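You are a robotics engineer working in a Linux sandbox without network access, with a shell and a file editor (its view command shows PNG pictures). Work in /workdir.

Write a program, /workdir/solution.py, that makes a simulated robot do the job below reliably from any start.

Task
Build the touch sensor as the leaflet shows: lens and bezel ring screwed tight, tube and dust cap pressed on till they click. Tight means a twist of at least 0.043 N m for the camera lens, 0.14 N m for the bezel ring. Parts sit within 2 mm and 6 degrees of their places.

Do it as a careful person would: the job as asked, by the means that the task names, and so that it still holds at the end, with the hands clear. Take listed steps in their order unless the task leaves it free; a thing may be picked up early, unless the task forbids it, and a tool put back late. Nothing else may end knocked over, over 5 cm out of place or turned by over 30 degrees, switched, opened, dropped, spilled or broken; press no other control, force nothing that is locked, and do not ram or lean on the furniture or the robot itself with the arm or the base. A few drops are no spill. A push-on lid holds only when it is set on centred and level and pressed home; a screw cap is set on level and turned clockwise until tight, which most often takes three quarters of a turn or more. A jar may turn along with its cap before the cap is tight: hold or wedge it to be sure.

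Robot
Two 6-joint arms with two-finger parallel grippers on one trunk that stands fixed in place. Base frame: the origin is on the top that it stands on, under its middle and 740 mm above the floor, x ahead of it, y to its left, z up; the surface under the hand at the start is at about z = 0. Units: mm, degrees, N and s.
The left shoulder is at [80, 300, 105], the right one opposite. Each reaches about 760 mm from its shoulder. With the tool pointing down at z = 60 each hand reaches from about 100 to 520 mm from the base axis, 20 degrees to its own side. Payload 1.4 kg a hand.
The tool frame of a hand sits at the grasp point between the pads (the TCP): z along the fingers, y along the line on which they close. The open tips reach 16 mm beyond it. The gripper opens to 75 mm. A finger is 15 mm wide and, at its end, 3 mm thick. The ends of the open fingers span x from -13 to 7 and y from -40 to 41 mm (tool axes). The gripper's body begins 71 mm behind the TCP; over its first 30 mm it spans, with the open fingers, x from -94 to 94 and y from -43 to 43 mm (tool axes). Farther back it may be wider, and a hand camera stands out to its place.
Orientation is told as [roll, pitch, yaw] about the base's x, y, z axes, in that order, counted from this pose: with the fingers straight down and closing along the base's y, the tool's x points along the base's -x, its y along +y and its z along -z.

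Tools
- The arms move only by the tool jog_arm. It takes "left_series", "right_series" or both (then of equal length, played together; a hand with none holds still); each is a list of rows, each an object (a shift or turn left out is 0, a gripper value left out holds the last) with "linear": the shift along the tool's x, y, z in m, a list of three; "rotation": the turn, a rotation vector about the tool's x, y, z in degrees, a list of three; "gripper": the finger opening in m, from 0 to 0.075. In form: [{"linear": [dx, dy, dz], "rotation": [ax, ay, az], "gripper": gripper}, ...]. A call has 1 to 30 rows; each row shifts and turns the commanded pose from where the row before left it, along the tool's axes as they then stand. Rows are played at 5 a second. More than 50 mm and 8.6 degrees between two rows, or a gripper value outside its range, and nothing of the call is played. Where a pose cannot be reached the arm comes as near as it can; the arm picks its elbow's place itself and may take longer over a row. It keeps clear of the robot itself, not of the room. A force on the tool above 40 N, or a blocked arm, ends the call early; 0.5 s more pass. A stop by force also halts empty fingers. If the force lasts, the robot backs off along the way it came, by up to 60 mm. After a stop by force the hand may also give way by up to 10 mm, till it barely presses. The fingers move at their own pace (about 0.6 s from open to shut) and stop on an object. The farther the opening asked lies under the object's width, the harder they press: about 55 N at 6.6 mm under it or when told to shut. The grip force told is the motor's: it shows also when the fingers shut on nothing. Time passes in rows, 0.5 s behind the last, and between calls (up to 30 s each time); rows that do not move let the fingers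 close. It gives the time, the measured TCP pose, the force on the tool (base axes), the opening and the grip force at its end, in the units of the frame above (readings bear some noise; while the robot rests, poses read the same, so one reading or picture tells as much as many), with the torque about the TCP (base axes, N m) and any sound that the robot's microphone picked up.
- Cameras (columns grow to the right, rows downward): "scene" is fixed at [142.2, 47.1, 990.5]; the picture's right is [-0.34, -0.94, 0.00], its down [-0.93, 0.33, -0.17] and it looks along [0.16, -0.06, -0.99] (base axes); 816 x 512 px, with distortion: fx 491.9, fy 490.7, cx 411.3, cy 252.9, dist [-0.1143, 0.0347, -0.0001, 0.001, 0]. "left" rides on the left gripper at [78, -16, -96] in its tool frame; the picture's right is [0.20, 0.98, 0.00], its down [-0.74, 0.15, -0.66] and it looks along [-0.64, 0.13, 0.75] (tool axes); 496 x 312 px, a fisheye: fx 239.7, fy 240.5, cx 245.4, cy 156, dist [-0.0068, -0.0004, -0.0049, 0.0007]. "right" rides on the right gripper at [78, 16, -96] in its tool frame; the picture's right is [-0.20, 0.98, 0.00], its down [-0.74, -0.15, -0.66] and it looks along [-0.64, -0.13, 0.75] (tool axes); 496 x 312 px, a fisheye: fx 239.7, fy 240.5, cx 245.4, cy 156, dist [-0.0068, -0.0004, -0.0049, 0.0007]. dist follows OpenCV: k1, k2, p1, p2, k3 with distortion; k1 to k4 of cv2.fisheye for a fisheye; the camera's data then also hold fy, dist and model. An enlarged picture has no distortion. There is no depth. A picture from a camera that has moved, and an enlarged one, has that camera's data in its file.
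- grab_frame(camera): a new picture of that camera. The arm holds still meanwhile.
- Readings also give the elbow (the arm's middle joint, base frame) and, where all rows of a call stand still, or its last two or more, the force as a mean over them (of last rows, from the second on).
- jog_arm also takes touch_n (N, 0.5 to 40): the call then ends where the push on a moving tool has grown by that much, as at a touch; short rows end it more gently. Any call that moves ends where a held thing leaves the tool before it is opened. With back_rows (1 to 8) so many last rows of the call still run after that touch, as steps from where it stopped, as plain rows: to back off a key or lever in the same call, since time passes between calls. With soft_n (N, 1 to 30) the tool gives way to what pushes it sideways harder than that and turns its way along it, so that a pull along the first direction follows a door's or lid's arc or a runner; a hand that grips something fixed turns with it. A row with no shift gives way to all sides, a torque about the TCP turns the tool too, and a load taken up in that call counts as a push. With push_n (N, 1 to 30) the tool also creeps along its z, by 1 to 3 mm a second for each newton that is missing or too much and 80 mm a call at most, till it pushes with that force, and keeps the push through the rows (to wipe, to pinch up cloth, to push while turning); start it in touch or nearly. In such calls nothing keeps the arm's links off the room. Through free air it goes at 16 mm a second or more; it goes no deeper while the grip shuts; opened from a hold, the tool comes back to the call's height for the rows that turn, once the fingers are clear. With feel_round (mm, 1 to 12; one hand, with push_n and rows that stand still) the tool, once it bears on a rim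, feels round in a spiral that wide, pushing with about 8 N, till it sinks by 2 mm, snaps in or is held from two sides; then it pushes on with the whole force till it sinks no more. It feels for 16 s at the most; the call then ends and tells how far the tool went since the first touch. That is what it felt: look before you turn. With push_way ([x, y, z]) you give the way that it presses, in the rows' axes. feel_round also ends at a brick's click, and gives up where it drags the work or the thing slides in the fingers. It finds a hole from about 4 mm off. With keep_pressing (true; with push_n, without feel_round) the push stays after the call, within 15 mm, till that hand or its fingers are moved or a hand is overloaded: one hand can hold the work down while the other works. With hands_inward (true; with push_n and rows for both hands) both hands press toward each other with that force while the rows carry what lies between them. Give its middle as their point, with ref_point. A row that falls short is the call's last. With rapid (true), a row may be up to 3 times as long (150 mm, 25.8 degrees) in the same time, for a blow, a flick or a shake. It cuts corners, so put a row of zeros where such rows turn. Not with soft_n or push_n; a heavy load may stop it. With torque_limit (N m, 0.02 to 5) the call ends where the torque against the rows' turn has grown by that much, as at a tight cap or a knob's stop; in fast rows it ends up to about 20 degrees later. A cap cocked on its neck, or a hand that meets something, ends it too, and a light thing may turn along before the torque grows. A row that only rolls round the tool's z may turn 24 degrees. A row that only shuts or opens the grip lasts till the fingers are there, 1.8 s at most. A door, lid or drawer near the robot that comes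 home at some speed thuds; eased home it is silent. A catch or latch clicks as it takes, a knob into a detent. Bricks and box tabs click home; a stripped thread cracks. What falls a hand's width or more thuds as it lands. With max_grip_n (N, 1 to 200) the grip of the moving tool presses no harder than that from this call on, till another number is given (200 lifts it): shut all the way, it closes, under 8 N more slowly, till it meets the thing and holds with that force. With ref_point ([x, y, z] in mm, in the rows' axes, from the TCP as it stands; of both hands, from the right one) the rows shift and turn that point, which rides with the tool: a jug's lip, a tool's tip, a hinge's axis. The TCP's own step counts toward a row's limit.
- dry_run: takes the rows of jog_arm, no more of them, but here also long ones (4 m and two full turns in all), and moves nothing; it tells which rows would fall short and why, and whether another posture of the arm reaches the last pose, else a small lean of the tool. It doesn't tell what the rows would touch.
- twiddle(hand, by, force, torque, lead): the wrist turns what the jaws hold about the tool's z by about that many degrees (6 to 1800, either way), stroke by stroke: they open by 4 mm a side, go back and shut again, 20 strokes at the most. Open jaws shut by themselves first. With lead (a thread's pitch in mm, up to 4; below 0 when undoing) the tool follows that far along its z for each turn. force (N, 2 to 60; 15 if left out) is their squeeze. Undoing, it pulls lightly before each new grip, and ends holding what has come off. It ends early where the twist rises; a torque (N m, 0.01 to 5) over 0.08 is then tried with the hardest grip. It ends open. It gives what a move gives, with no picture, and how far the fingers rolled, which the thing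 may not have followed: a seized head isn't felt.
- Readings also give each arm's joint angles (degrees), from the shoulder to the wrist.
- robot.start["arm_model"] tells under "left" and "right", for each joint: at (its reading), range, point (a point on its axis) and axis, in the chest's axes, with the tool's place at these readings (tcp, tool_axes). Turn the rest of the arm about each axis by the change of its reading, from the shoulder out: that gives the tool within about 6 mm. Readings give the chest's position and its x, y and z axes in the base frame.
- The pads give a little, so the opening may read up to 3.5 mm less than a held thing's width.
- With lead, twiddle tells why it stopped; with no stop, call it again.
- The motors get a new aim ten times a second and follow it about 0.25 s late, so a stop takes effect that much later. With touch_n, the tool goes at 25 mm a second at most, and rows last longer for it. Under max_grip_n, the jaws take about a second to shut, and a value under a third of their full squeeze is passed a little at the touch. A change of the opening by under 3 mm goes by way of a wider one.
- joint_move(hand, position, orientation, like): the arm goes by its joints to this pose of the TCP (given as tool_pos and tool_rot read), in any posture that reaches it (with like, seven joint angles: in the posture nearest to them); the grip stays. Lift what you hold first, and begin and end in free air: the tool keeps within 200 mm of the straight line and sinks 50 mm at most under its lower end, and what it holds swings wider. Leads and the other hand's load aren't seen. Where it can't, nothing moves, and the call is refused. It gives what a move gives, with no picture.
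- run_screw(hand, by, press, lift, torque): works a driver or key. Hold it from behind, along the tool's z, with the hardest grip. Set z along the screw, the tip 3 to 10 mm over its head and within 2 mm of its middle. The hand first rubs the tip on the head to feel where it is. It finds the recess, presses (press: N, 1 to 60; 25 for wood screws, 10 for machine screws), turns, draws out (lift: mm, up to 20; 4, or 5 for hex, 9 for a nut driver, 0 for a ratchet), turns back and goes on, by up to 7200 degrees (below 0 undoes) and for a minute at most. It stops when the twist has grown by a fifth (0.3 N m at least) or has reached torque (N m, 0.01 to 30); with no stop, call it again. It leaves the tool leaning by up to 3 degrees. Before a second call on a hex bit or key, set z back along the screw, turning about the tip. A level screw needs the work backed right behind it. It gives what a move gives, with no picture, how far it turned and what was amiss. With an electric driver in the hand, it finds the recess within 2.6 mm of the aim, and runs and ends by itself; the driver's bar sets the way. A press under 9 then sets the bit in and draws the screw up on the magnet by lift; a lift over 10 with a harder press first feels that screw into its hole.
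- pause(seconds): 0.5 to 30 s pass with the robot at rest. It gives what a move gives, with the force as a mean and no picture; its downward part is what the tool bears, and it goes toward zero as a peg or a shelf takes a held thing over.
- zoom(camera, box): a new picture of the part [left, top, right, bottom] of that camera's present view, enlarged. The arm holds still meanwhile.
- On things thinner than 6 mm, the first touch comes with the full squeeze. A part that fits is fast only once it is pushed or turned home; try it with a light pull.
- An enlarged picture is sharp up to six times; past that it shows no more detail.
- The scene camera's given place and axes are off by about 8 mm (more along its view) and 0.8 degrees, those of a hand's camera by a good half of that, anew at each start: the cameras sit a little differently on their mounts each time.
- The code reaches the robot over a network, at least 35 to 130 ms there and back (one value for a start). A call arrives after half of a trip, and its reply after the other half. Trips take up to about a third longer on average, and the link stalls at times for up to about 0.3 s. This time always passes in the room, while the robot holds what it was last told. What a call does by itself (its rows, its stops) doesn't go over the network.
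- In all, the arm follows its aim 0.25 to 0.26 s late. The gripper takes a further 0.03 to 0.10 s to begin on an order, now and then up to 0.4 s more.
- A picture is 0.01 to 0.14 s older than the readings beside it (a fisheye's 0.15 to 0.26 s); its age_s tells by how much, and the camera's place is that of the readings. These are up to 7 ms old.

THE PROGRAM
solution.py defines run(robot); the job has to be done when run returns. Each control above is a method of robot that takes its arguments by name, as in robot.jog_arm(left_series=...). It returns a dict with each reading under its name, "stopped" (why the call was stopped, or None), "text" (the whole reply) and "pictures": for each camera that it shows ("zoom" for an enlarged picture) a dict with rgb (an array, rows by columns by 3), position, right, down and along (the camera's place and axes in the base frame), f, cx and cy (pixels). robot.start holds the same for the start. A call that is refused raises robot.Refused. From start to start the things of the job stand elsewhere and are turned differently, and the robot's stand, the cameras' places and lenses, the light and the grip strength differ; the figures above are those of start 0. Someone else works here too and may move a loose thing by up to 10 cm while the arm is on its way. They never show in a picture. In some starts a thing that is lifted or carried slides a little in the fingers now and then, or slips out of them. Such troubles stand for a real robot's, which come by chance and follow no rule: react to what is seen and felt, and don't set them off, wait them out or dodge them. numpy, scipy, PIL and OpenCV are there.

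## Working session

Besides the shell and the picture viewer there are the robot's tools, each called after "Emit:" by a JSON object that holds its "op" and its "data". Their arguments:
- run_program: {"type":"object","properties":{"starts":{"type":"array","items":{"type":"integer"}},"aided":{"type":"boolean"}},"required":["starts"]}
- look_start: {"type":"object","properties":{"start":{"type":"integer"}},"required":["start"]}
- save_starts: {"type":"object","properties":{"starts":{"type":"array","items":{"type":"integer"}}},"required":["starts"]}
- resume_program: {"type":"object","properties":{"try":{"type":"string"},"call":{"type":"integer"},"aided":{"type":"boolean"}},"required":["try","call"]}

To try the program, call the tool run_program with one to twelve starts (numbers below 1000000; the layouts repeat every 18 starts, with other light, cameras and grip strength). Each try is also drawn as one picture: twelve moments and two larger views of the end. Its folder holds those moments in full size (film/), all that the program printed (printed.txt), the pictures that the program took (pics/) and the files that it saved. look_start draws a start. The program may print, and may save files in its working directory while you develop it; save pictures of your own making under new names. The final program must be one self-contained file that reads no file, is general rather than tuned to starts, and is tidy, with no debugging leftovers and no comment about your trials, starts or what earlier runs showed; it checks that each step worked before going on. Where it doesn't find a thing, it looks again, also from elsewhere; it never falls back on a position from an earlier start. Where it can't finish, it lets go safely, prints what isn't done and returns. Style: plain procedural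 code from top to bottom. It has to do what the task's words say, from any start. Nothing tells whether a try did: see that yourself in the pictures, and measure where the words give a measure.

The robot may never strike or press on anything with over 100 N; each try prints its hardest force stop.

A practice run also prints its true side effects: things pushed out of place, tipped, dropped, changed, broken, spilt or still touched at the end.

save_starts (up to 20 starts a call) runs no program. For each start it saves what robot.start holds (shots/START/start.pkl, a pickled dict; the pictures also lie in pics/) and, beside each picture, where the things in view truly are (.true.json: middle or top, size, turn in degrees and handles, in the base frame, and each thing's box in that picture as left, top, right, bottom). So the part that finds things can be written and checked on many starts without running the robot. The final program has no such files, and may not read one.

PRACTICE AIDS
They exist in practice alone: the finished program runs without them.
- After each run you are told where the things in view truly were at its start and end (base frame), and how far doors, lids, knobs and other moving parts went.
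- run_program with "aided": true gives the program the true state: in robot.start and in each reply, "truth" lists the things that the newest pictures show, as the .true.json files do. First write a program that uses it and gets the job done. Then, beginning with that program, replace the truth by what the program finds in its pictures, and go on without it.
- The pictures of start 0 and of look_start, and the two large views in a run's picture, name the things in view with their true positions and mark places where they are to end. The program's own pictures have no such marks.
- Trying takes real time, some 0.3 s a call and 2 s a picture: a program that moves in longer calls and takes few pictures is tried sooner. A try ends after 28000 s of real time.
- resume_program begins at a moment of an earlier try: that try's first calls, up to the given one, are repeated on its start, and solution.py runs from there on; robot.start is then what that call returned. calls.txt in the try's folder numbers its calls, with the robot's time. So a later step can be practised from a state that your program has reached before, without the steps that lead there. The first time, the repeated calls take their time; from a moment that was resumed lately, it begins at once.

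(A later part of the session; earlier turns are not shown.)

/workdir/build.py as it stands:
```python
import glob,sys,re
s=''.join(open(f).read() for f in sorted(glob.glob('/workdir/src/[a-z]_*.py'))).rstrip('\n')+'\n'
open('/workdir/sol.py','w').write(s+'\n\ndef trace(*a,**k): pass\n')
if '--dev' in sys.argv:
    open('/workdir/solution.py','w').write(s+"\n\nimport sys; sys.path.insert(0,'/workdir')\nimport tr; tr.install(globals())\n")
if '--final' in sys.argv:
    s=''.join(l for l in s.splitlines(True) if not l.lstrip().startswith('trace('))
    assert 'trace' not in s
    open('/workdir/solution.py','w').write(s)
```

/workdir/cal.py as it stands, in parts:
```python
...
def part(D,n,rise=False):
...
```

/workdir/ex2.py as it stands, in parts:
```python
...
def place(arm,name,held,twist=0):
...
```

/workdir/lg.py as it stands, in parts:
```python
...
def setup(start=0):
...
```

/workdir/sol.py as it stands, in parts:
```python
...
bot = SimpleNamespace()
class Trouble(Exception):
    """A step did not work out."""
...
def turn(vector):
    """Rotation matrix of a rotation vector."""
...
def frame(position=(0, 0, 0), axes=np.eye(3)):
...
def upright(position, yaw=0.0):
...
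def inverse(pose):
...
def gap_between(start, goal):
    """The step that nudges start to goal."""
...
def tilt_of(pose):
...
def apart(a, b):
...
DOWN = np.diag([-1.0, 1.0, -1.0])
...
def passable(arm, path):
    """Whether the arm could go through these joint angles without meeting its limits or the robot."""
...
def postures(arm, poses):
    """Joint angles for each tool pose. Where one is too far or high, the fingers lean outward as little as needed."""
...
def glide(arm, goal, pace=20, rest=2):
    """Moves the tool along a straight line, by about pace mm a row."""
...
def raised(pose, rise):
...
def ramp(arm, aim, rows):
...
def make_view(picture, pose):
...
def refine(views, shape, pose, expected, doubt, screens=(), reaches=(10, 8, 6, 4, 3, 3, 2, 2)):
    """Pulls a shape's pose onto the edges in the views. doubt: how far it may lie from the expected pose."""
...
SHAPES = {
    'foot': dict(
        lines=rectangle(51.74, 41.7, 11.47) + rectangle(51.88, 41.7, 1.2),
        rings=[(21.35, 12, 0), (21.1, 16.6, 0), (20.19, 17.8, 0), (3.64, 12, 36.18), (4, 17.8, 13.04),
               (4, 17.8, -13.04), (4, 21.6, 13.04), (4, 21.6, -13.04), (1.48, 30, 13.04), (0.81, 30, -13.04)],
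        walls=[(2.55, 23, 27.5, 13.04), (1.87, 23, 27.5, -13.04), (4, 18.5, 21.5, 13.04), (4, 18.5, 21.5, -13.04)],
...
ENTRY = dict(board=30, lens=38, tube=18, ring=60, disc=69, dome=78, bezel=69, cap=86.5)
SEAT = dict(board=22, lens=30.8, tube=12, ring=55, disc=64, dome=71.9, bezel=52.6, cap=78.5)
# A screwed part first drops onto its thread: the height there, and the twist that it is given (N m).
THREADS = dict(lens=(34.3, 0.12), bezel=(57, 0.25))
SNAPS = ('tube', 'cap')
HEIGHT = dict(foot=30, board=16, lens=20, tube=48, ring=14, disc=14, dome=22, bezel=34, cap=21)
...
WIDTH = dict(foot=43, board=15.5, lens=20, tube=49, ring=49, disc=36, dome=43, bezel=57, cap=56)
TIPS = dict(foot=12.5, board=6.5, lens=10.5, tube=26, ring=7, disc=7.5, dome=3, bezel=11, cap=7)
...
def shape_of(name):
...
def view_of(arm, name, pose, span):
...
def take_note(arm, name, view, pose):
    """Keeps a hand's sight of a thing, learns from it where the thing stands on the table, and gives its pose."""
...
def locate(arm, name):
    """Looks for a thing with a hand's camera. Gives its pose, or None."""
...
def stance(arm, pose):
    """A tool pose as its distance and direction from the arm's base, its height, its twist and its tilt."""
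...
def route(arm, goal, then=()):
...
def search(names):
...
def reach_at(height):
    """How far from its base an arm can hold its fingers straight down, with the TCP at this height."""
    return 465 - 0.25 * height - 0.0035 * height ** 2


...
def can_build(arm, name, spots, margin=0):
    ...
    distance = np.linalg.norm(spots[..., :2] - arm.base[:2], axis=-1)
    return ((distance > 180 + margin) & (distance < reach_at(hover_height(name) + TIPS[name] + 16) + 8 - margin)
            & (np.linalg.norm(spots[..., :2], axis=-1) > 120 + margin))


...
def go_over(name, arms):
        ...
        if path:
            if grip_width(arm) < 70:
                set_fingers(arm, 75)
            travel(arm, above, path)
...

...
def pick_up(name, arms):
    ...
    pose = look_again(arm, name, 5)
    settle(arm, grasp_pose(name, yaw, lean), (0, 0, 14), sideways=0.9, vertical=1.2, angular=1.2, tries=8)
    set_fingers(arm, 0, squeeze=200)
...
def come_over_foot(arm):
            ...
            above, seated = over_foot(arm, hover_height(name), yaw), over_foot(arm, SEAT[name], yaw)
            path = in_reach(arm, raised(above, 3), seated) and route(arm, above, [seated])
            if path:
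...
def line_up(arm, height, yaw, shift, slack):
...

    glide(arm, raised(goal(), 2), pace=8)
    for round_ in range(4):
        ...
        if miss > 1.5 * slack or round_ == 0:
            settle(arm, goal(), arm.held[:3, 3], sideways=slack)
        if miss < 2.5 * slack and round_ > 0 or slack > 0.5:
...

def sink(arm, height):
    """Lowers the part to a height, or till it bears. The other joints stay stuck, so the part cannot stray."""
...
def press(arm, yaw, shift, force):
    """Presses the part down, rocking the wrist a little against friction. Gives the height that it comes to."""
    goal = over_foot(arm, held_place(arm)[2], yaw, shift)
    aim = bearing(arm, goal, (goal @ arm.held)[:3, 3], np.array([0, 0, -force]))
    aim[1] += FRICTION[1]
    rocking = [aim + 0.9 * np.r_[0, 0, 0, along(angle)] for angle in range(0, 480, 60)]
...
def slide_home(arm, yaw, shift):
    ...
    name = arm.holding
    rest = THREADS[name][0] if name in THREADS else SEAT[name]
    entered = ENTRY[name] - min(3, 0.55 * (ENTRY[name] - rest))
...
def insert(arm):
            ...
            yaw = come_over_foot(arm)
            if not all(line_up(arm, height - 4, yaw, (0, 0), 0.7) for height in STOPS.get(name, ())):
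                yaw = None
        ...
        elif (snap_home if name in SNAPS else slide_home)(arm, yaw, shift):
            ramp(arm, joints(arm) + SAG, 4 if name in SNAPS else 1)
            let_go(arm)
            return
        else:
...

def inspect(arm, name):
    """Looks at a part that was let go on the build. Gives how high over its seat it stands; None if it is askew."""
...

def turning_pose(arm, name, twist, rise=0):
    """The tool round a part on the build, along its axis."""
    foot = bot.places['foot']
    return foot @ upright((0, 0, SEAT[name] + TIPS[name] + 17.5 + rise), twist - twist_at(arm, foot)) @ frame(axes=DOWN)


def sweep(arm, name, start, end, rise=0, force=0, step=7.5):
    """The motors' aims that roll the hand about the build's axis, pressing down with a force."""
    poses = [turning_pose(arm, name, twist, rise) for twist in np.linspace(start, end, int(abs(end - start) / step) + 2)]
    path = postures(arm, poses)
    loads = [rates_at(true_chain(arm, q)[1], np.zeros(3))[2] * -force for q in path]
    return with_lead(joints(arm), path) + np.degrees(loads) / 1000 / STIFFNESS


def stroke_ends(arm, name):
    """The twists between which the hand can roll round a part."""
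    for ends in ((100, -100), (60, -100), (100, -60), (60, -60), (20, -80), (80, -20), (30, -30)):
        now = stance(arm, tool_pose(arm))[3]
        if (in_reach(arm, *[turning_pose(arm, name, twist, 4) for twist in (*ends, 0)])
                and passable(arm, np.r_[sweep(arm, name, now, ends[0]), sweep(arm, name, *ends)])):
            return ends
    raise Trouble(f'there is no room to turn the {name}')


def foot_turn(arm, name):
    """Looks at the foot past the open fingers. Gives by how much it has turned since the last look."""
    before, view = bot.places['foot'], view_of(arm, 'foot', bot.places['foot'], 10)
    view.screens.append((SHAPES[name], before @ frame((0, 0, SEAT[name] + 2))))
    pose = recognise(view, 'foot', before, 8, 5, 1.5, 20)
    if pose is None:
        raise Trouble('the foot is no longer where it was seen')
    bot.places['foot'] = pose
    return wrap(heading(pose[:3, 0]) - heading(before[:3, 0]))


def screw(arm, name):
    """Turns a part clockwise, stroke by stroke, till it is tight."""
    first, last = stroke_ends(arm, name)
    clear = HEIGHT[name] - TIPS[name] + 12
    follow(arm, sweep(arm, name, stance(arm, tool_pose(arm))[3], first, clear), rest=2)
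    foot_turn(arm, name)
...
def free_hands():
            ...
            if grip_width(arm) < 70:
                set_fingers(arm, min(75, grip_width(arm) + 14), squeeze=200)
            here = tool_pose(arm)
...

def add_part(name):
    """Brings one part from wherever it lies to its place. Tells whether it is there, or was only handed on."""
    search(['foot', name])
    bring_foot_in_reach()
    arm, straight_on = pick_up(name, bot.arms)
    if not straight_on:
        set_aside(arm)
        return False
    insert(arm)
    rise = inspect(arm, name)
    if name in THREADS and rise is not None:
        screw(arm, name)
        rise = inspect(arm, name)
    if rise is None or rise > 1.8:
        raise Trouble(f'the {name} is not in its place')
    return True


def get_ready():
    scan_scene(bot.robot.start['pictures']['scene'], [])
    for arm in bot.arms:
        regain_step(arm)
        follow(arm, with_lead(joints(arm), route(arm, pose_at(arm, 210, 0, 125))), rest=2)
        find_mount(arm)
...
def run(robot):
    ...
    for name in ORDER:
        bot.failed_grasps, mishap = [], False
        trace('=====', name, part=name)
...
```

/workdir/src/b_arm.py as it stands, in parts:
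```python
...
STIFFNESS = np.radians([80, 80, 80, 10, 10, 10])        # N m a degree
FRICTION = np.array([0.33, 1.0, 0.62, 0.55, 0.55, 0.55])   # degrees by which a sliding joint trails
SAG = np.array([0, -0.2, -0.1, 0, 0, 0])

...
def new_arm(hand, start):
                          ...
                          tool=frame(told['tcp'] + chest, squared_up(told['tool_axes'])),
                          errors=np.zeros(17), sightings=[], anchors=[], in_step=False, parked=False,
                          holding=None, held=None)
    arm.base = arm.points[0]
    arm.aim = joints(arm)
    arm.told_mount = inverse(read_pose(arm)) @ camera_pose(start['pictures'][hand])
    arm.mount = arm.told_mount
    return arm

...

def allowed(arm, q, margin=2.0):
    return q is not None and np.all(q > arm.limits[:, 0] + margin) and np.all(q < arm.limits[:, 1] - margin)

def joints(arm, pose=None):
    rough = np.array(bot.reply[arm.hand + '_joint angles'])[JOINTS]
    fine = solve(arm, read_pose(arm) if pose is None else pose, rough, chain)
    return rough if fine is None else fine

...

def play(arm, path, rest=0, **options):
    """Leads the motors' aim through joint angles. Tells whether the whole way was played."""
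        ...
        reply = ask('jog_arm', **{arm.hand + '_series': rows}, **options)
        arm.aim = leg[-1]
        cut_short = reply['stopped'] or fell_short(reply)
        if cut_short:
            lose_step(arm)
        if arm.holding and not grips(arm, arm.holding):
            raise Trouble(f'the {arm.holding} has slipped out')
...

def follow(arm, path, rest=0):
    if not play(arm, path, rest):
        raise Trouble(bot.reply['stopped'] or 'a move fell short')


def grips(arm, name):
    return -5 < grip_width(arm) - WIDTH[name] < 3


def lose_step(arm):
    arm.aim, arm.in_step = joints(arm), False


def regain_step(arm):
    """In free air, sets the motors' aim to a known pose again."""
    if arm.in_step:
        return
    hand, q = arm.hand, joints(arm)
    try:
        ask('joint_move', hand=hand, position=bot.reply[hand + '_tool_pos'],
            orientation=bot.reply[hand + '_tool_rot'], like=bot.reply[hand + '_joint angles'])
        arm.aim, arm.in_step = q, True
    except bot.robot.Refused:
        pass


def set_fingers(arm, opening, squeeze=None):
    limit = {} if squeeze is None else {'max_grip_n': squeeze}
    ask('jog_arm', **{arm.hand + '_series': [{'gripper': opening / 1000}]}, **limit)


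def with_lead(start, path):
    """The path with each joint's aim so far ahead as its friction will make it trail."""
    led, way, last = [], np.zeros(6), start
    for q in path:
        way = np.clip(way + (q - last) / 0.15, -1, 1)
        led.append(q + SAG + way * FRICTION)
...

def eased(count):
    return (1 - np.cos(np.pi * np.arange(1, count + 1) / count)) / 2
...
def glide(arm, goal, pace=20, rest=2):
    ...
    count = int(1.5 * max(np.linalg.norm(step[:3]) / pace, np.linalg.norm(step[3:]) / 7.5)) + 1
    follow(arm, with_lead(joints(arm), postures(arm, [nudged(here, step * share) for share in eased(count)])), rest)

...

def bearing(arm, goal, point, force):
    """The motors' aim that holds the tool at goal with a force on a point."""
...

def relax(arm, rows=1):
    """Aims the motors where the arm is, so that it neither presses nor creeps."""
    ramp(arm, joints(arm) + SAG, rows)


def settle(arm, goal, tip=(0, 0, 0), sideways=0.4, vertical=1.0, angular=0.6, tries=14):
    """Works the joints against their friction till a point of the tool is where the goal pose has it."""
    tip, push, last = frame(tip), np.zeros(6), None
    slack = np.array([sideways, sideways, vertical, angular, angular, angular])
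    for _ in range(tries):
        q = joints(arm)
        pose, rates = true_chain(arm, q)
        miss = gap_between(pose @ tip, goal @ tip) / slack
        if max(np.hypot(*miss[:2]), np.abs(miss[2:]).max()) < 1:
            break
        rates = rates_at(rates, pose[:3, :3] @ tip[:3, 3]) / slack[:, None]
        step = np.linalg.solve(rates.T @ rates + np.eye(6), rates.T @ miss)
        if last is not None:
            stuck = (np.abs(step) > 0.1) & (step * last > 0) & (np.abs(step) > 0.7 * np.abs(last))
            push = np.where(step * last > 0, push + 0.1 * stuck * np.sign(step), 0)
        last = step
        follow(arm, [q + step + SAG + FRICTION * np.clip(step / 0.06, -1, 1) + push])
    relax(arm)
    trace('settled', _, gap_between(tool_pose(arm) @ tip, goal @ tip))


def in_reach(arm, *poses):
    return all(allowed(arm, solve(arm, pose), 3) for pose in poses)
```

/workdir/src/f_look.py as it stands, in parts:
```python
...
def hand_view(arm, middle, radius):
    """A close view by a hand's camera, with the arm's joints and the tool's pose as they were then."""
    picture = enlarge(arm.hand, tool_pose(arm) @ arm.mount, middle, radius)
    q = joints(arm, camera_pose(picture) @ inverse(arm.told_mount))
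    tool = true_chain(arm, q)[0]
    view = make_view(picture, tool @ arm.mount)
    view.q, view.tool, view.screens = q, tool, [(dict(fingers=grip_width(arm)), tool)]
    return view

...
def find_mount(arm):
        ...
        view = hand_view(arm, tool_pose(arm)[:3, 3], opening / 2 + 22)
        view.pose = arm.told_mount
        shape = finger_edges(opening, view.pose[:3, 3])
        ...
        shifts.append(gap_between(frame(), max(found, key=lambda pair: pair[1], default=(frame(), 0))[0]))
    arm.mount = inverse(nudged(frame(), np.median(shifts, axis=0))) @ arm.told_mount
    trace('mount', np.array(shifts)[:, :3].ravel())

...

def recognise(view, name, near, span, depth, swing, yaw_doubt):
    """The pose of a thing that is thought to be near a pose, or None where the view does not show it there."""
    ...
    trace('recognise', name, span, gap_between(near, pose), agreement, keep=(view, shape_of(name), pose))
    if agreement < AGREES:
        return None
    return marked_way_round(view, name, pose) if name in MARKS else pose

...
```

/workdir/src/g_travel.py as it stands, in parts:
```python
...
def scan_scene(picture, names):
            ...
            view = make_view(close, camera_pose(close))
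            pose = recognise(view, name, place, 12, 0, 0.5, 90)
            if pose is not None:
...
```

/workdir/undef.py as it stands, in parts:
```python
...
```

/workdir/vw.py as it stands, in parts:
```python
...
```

```bash
cd /workdir
python3 - <<'EOF'
import re
def sub(fn,a,b,n=1):
    s=open(fn).read();assert s.count(a)>=1,(fn,a);assert n==0 or s.count(a)==n,(fn,a,s.count(a));open(fn,'w').write(s.replace(a,b))
B='src/b_arm.py'
sub(B,"""                          errors=np.zeros(17), sightings=[], anchors=[], in_step=False, parked=False,
                          holding=None, held=None)
    arm.base = arm.points[0]
    arm.aim = joints(arm)
    arm.told_mount = inverse(read_pose(arm)) @ camera_pose(start['pictures'][hand])
    arm.mount = arm.told_mount
""","""                          errors=np.zeros(17), sightings=[], anchors=[], friction=np.array([FRICTION, FRICTION]),
                          parked=False, holding=None, held=None)
    arm.base = arm.points[0]
    arm.aim = joints(arm)
    arm.mount = inverse(read_pose(arm)) @ camera_pose(start['pictures'][hand])
""")
sub(B,"FRICTION = np.array([0.33, 1.0, 0.62, 0.55, 0.55, 0.55])   # degrees by which a sliding joint trails\nSAG = np.array([0, -0.2, -0.1, 0, 0, 0])",
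"FRICTION = np.array([0.28, 0.95, 0.75, 0.52, 0.48, 0.55])   # degrees by which a sliding joint trails\nSAG = np.array([0, -0.15, -0.15, 0, 0, 0])\nFOOT_WEIGHT = 7")
sub(B,"def allowed(arm, q, margin=2.0):","def allowed(arm, q, margin=3.6):")
sub(B,"allowed(arm, solve(arm, pose), 3)","allowed(arm, solve(arm, pose), 4)")
sub(B,"""def joints(arm, pose=None):
    rough = np.array(bot.reply[arm.hand + '_joint angles'])[JOINTS]
    fine = solve(arm, read_pose(arm) if pose is None else pose, rough, chain)
""","""def joints(arm):
    rough = np.array(bot.reply[arm.hand + '_joint angles'])[JOINTS]
    fine = solve(arm, read_pose(arm), rough, chain)
""")
sub(B,"""        arm.aim = leg[-1]
        cut_short = reply['stopped'] or fell_short(reply)
        if cut_short:
            lose_step(arm)
""","""        cut_short = reply['stopped'] or fell_short(reply)
        arm.aim = joints(arm) if cut_short else leg[-1]
""")
s=open(B).read()
a=s.index('def play(');b=s.index('def set_fingers(')
s=s[:a]+'''def follow(arm, path, rest=0):
    """Leads the motors' aim through joint angles, and then rests for some rows."""
    stations = [arm.aim]
    for q in list(path) + [path[-1]] * rest:
        parts = int(size_of(row_between(arm, stations[-1], q))) + 1
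        stations += list(np.linspace(stations[-1], q, parts + 1)[1:])
    for first in range(0, len(stations) - 1, 30):
        leg = stations[first:first + 31]
        rows = [row_between(arm, start, end) for start, end in zip(leg, leg[1:])]
        reply = ask('jog_arm', **{arm.hand + '_series': rows})
        cut_short = reply['stopped'] or fell_short(reply)
        arm.aim = joints(arm) if cut_short else leg[-1]
        if arm.holding and not grips(arm, arm.holding):
            raise Trouble(f'the {arm.holding} has slipped out')
        if cut_short:
            raise Trouble(reply['stopped'] or 'a move fell short')


def grips(arm, name):
    return -5 < grip_width(arm) - WIDTH[name] < 3


def regain_step(arm):
    """Sets the motors' aim to a known pose again, as it drifts from the sum of the rows."""
    if arm.holding == 'foot':
        return
    hand, q = arm.hand, joints(arm)
    try:
        ask('joint_move', hand=hand, position=bot.reply[hand + '_tool_pos'],
            orientation=bot.reply[hand + '_tool_rot'], like=bot.reply[hand + '_joint angles'])
        arm.aim = q
    except bot.robot.Refused:
        pass


'''+s[b:]
a=s.index('def with_lead(');b=s.index('def eased(')
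s=s[:a]+'''def bearing(arm, q, force=0):
    """The motors' aim that holds the arm at these joint angles, with the fingertips pressing down by force."""
    force -= FOOT_WEIGHT * (arm.holding == 'foot')
    return q + SAG - np.degrees(chain(arm, q)[1][2] * force) / 1000 / STIFFNESS


def with_lead(arm, path):
    """The path with each joint's aim so far ahead as its friction will make it trail."""
    led, way, last = [], np.zeros(6), joints(arm)
    for q in path:
        way = np.clip(way + (q - last) / 0.15, -1, 1)
        led.append(bearing(arm, q) + way * FRICTION)
        last = q
    return led


'''+s[b:]
a=s.index('def bearing(arm, goal');b=s.index('def in_reach(')
s=s[:a]+'''def relax(arm, rows=1):
    """Aims the motors where the arm is, so that it neither presses nor creeps."""
    follow(arm, np.linspace(arm.aim, bearing(arm, joints(arm)), rows + 1)[1:])


def settle(arm, goal, tip, sideways, vertical, angular, tries):
    """Works the joints against their friction till a point of the tool is where the goal pose has it."""
    tip, slack = frame(tip), np.array([sideways, sideways, vertical, angular, angular, angular])
    arm.friction = (arm.friction + FRICTION) / 2
    for _ in range(tries):
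        q = joints(arm)
        pose, rates = true_chain(arm, q)
        miss = gap_between(pose @ tip, goal @ tip) / slack
        if max(np.hypot(*miss[:2]), np.abs(miss[2:]).max()) < 1:
            break
        rates = rates_at(rates, pose[:3, :3] @ tip[:3, 3]) / slack[:, None]
        step = np.linalg.solve(rates.T @ rates + np.eye(6), rates.T @ miss)
        way, sides = np.clip(step / 0.08, -1, 1), (np.int_(step > 0), np.arange(6))
        follow(arm, [q + step + SAG + way * arm.friction[sides]])
        shortfall = (q + step - joints(arm)) * way * (np.abs(way) == 1)
        arm.friction[sides] = np.clip(arm.friction[sides] + np.clip(0.6 * shortfall, -0.1, 0.15), 0.1, 1.8)
    relax(arm)
    trace('settled', _, gap_between(tool_pose(arm) @ tip, goal @ tip))


'''+s[b:]
s=s.replace("with_lead(joints(arm), ","with_lead(arm, ")
open(B,'w').write(s)
F='src/f_look.py'
sub(F,"""    picture = enlarge(arm.hand, tool_pose(arm) @ arm.mount, middle, radius)
    q = joints(arm, camera_pose(picture) @ inverse(arm.told_mount))
    tool = true_chain(arm, q)[0]
    view = make_view(picture, tool @ arm.mount)
    view.q, view.tool, view.screens = q, tool, [(dict(fingers=grip_width(arm)), tool)]
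""","""    tool = tool_pose(arm)
    view = make_view(enlarge(arm.hand, tool @ arm.mount, middle, radius), tool @ arm.mount)
    view.q, view.tool, view.screens = joints(arm), tool, [(dict(fingers=grip_width(arm)), tool)]
""")
sub(F,"view.pose = arm.told_mount","view.pose = arm.mount")
sub(F,"@ arm.told_mount\n","@ arm.mount\n")
sub(F,"def recognise(view, name, near, span, depth, swing, yaw_doubt):","def recognise(view, name, near, span, depth, swing, yaw_doubt, least=AGREES):")
sub(F,"    if agreement < AGREES:\n        return None\n    return marked","    if agreement < least:\n        return None\n    return marked")
G='src/g_travel.py'
sub(G,"with_lead(joints(arm), ","with_lead(arm, ",0)
sub(G,"            arm.parked = play(arm, with_lead(arm, path), rest=1)\n","            follow(arm, with_lead(arm, path), rest=1)\n            arm.parked = True\n")
sub(G,"recognise(view, name, place, 12, 0, 0.5, 90)","recognise(view, name, place, 12, 0, 0.5, 90, AGREES - 0.12 * min(merit, 1))")
sub('src/j_main.py',"with_lead(joints(arm), ","with_lead(arm, ")
EOF
python3 build.py; python3 - <<'EOF'
import sys;sys.path.insert(0,'/workdir')
from lg import *
A=setup();arm=A['left']
for z in (20,40,60,80,100,120,140):
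    r=max(r for r in range(300,520,2) if in_reach(arm,pose_at(arm,r,0,z)));print(z,r,reach_at(z))
EOF
```

```text
20 460 458.6
40 448 449.4
60 434 437.4
80 416 422.6
100 396 405.0
120 368 384.6
140 332 361.4
```

```bash
cd /workdir; cat > ed.py <<'EOF'
def sub(fn,a,b,n=1):
    fn='/workdir/src/'+[f for f in __import__('os').listdir('/workdir/src') if f.startswith(fn+'_')][0]
    s=open(fn).read();assert s.count(a)>=1,(fn,a);assert n==0 or s.count(a)==n,(fn,a,s.count(a));open(fn,'w').write(s.replace(a,b))
def cut(fn,a,b,new):
    fn='/workdir/src/'+[f for f in __import__('os').listdir('/workdir/src') if f.startswith(fn+'_')][0]
    s=open(fn).read();i=s.index(a);j=len(s) if b is None else s.index(b,i);open(fn,'w').write(s[:i]+new+s[j:])
EOF
python3 - <<'EOF'
from ed import *
sub('h',"return 465 - 0.25 * height - 0.0035 * height ** 2","return 468 - 0.25 * height - 0.005 * height ** 2")
sub('h',"reach_at(hover_height(name) + TIPS[name] + 16) + 8 - margin","reach_at(hover_height(name) + TIPS[name] + 4) - margin")
sub('i',"in_reach(arm, raised(above, 3), seated)","in_reach(arm, raised(above, -18), seated)")
sub('d',"""# A screwed part first drops onto its thread: the height there, and the twist that it is given (N m).
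THREADS = dict(lens=(34.3, 0.12), bezel=(57, 0.25))
""","""# A screwed part first drops onto its thread, at this height.
THREADS = dict(lens=34.3, bezel=57)
""")
sub('i',"rest = THREADS[name][0] if name in THREADS else SEAT[name]","rest = THREADS.get(name, SEAT[name])")
sub('i',"""    goal = over_foot(arm, held_place(arm)[2], yaw, shift)
    aim = bearing(arm, goal, (goal @ arm.held)[:3, 3], np.array([0, 0, -force]))
""","""    aim = bearing(arm, postures(arm, [over_foot(arm, held_place(arm)[2], yaw, shift)])[0], force)
""")
sub('i',"settle(arm, goal(), arm.held[:3, 3], sideways=slack)","settle(arm, goal(), arm.held[:3, 3], slack, vertical=1.3, angular=0.7, tries=10)")
cut('i',"    glide(arm, raised(goal(), 2), pace=8)","def sink(",'''    regain_step(arm)
    glide(arm, raised(goal(), 2), pace=8)
    for round_ in range(3):
        if not gauge(arm):
            return False
        miss = np.hypot(*gap_between(tool_pose(arm) @ arm.held, goal() @ arm.held)[:2])
        if miss > 1.4 * slack or round_ == 0:
            settle(arm, goal(), arm.held[:3, 3], slack, vertical=1.3, angular=0.7, tries=10)
        if miss < 2.5 * slack and round_ > 0 or slack > 0.9:
            break
    return True


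''')
sub('i',"line_up(arm, height - 4, yaw, (0, 0), 0.7)","line_up(arm, height - 4, yaw, (0, 0), 1.0)")
sub('i',"""        regain_step(arm)
        if not line_up(arm, ENTRY[name] - 0.5, yaw, shift, 0.4):""","""        if not line_up(arm, ENTRY[name] - 0.5, yaw, shift, 0.45 if name == 'board' else 0.65):""")
sub('i',"""            ramp(arm, joints(arm) + SAG, 4 if name in SNAPS else 1)
            let_go(arm)
""","""            if name in SNAPS:
                relax(arm, 4)
            bot.on_build = True
            let_go(arm)
""")
cut('i',"def inspect(",None,'''def turning_pose(arm, name, twist, rise=0):
    """The tool round a part on the build, along its axis."""
    foot = bot.places['foot']
    return foot @ upright((0, 0, SEAT[name] + TIPS[name] + 17.5 + rise), twist - twist_at(arm, foot)) @ frame(axes=DOWN)


def clear_of(name):
    """How far the fingers rise from their grip on a part to be clear of it."""
    return HEIGHT[name] - TIPS[name] + 14


def visit_foot(name):
    """Brings an empty hand over the part that is on the build. Gives its arm."""
    for _ in range(4):
        search(['foot'])
        foot = bot.places['foot']
        arm = min(bot.arms, key=lambda other: abs(apart(foot[:3, 3], other.base) - 270) + 30 * other.parked)
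        set_fingers(arm, 75, squeeze=200)
        goals = (turning_pose(arm, name, twist, clear_of(name) + 8) for twist in (0, 45, -45, 90, -90))
        travel(arm, next((goal for goal in goals if route(arm, goal)), turning_pose(arm, name, 0, clear_of(name))))
        if locate(arm, 'foot') is None:
            del bot.places['foot']
        elif apart(foot[:3, 3], bot.places['foot'][:3, 3]) < 15:
            return arm
    raise Trouble('the foot is not found under the hand')


def find_foot_under(arm, name, rise):
    """Measures the foot past the fingers and a part that stands so high over its seat."""
    before = bot.places['foot']
    view = view_of(arm, 'foot', before, 12)
    view.screens.append((SHAPES[name], before @ frame((0, 0, SEAT[name] + rise))))
    pose = recognise(view, 'foot', before, 12, 6, 1.5, 24, AGREES - 0.04)
    if pose is None:
        raise Trouble('the foot is no longer where it was seen')
    bot.places['foot'] = pose
    return view


def inspect(arm, name):
    """Looks at a part that was let go on the build. Gives how high over its seat it stands; None if it is askew."""
    if grip_width(arm) < 70:
        set_fingers(arm, 75)
    find_foot_under(arm, name, 1)
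    foot = bot.places['foot']
    view = view_of(arm, name, foot @ frame((0, 0, SEAT[name])), 14)
    screens = view.screens + [(shape_of('foot'), foot)]
    starts = [foot @ frame((0, 0, SEAT[name] + rise)) for rise in (0, 2.5, 5, 8)]
    pose, agreement = max((refine([view], SHAPES[name], start, start, [0.2, 0.2, 5, 2, 2, 3], screens)
                           for start in starts), key=lambda pair: pair[1])
    bot.places[name], offset = pose, inverse(foot) @ pose
    trace('inspect', name, offset[:3, 3] - (0, 0, SEAT[name]), tilt_of(offset), agreement, keep=(view, SHAPES[name], pose))
    straight = agreement > AGREES - 0.05 and np.hypot(*offset[:2, 3]) < 2.2 and tilt_of(offset) < 5
    return offset[2, 3] - SEAT[name] if straight else None


# ---------------------------------------------------------------- screwing

# The twist that counts as tight (N m), the push while turning, and the squeeze, at which the pads slip before
# the thread can come to harm.
TIGHT, PUSH, SQUEEZE = dict(lens=0.10, bezel=0.24), dict(lens=1, bezel=5), dict(lens=21, bezel=24)


def on_axis(arm, name, twist, rise=0):
    """Joint angles that lay the last joint's axis on the build's, so that this joint alone turns the part."""
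    q = np.mean(postures(arm, [turning_pose(arm, name, side, rise) for side in (-90, 0, 90)])[::2], axis=0)
    q[5] = twist * np.sign(arm.axes[5, 2])
    return q


def roll_to(arm, name, twist, rise=0):
    start, end = joints(arm), on_axis(arm, name, twist, rise)
    follow(arm, with_lead(arm, start + np.outer(eased(int(abs(end[5] - start[5]) / 5.2) + 3), end - start)), rest=1)


def stroke_ends(arm, name):
    """The twists between which the hand can roll round a part."""
    for ends in ((105, -105), (60, -105), (105, -60), (60, -60), (20, -80), (80, -20), (30, -30)):
        twists = np.r_[np.linspace(stance(arm, tool_pose(arm))[3], ends[0], 10), np.linspace(*ends, 15)]
        if passable(arm, [on_axis(arm, name, twist) for twist in twists]):
            return ends
    raise Trouble(f'there is no room to turn the {name}')


def turn_on(arm, name, angle):
    """Turns the gripped part clockwise while the other joints yield to it. Gives the twist that it takes."""
    aim = bearing(arm, joints(arm), PUSH[name])
    aim[1] += 0.7 * FRICTION[1]
    aim[5] = arm.aim[5] - angle * np.sign(arm.axes[5, 2])
    follow(arm, [aim])
    trace('turn', stance(arm, tool_pose(arm))[3], bot.reply[arm.hand + '_torque'][2], grip_width(arm), bot.reply.get('heard', ''))
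    return bot.reply[arm.hand + '_torque'][2]


def screw(arm, name):
    """Turns a part clockwise, stroke by stroke, till it is tight."""
    regain_step(arm)
    first, last = stroke_ends(arm, name)
    arm.anchors.append(None)
    for twist in (last, (first + last) / 2, first):
        roll_to(arm, name, twist, clear_of(name))
        view = find_foot_under(arm, name, 3)
        take_note(arm, 'foot', view, bot.places['foot'])
    trace('errors', arm.errors)
    set_fingers(arm, opening_for(name))
    glide(arm, true_chain(arm, on_axis(arm, name, first))[0], pace=10)
    pieces, tight = round((first - last) / 23), False
    for _ in range(int(1900 / (first - last))):
        find_foot_under(arm, name, 2)
        settle(arm, true_chain(arm, on_axis(arm, name, first))[0], (0, 0, 12), 1.0, vertical=1.5, angular=0.7, tries=6)
        set_fingers(arm, 0, SQUEEZE[name])
        if not grips(arm, name):
            raise Trouble(f'the fingers missed the {name}')
        tight = any(turn_on(arm, name, (first - last) / pieces) > TIGHT[name] and turn_on(arm, name, 3) > TIGHT[name]
                    for _ in range(pieces))
        relax(arm)
        set_fingers(arm, opening_for(name), squeeze=200)
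        if tight:
            break
        roll_to(arm, name, first)
    glide(arm, raised(tool_pose(arm), clear_of(name)), pace=10)
    if not tight:
        raise Trouble(f'the {name} does not get tight')
''')
sub('h',"settle(arm, grasp_pose(name, yaw, lean), (0, 0, 14), sideways=0.9, vertical=1.2, angular=1.2, tries=8)","settle(arm, grasp_pose(name, yaw, lean), (0, 0, 14), 1.0, vertical=1.3, angular=1.2, tries=6)")
cut('j',"def add_part(","def get_ready(",'''def add_part(name):
    """Brings one part from wherever it lies to its place. Tells whether it is there, or was only handed on."""
    if bot.on_build:
        arm = visit_foot(name)
    else:
        search(['foot', name])
        bring_foot_in_reach()
        arm, straight_on = pick_up(name, bot.arms)
        if not straight_on:
            set_aside(arm)
            return False
        insert(arm)
    rise = inspect(arm, name)
    if name in THREADS and rise is not None:
        screw(arm, name)
        rise = inspect(arm, name)
    if rise is None or rise > 1.8:
        bot.on_build = False
        raise Trouble(f'the {name} is not in its place')
    return True


''')
sub('j',"bot.failed_grasps, mishap = [], False","bot.failed_grasps, bot.on_build, mishap = [], False, False")
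sub('j',"            if grip_width(arm) < 70:\n                set_fingers(arm, min(75, grip_width(arm) + 14), squeeze=200)","            set_fingers(arm, min(75, grip_width(arm) + 14), squeeze=200)")
EOF
python3 build.py --dev; python3 undef.py; grep -n "play(\|ramp(\|in_step\|lose_step" sol.py
cat > sm.py <<'EOF'
"""sm.py RUN: one-line-per-event summary of all starts in a run"""
import sys,glob,re
for f in sorted(glob.glob(f'/workdir/runs/{sys.argv[1]}*/out.txt')):
    o=[];press=0;g=0;turn=[];st=0
    def flush():
        global press,g,turn,st
        if g: o.append(f'g{g}p{press}s{st}')
        if turn: o.append(f'turn{len(turn)}:{max(turn[:-2],default=0):.2f}/{turn[-1]:.2f}')
        press=g=st=0;turn=[]
    for l in open(f):
        l=re.sub(' +',' ',l);w=l.split()
        if len(w)<2: continue
        if not w[0].isdigit(): o.append('\n   !'+l.strip()[:150]);continue
        if w[1]=='=====': flush();o.append(f'| {w[2]}@{w[0]}')
        elif w[1]=='gauge': g+=1
        elif w[1]=='pressed': press+=1
        elif w[1]=='settled': st+=int(w[2])
        elif w[1]=='turn': turn.append(float(w[3]))
        elif w[1]=='set': o.append('relay' if w[3]!='foot' else 'footmove')
        elif w[1]=='inspect': m=re.findall(r'-?[\d.]+',l.split(w[2],1)[1]);flush();o.append(f'[{m[2]} {m[4]}]')
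        elif w[1]=='MOVED': o.append(f'<moved {w[3]}@{w[0]}>')
        elif w[1] in('PRINT','REFUSED') or (w[1]=='NOTE' and 'stopped' in l): flush();o.append(f'\n   *{w[0]} '+' '.join(w[2:])[:130]+'\n   ')
        elif w[1]=='END': flush();o.append(f'END {w[0]} real {w[3]}')
    print(f.split('/')[-2],' '.join(o))
EOF
python3 sm.py 015_start4 | head -5
```

```text
unused ['run']
241:def regain_step(arm):
989:    regain_step(arm)
999:    regain_step(arm)
1372:    regain_step(arm)
1554:    regain_step(arm)
1622:        regain_step(arm)
015_start4 | board@26 <moved board@46> 
   *46 board: the board is no longer where it was seen | 403,216 z0 y-112 t0 F 137,86 y-1
    g2p1s14 [0.1 0.4] [-0.1 0.60] | lens@123 g2p1s8 [0.1 0.1] [3.1 0.56] 
   *407 jog_arm ['stopped in row 16 (left hand): the held thing left the tool; the commanded pose is now the measured one'] | rel -0.2,5.0
    [0.3 0.1] [0.4 0.55] | tube@435 g3p3s12 [0.3 -0.1] [0.9 0.56] | ring@496 g2p1s6 [0.8 -0.] [-0.7 0.60] | disc@542 g2p1s20 [0.5 0.2] [0.2 0.47] | dome@601 g2p3s6 [0.7 -0.1] [-0.3 0.49] | bezel@663 g3p1s22 [0.4 -0.2] [4.7 0.47] 
```

```bash
cd /workdir; sed -i "s/elif w\[1\]=='inspect':/elif w[1]=='inspect' and w[2]!='foot':/" sm.py
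```

```text
(no output)
```

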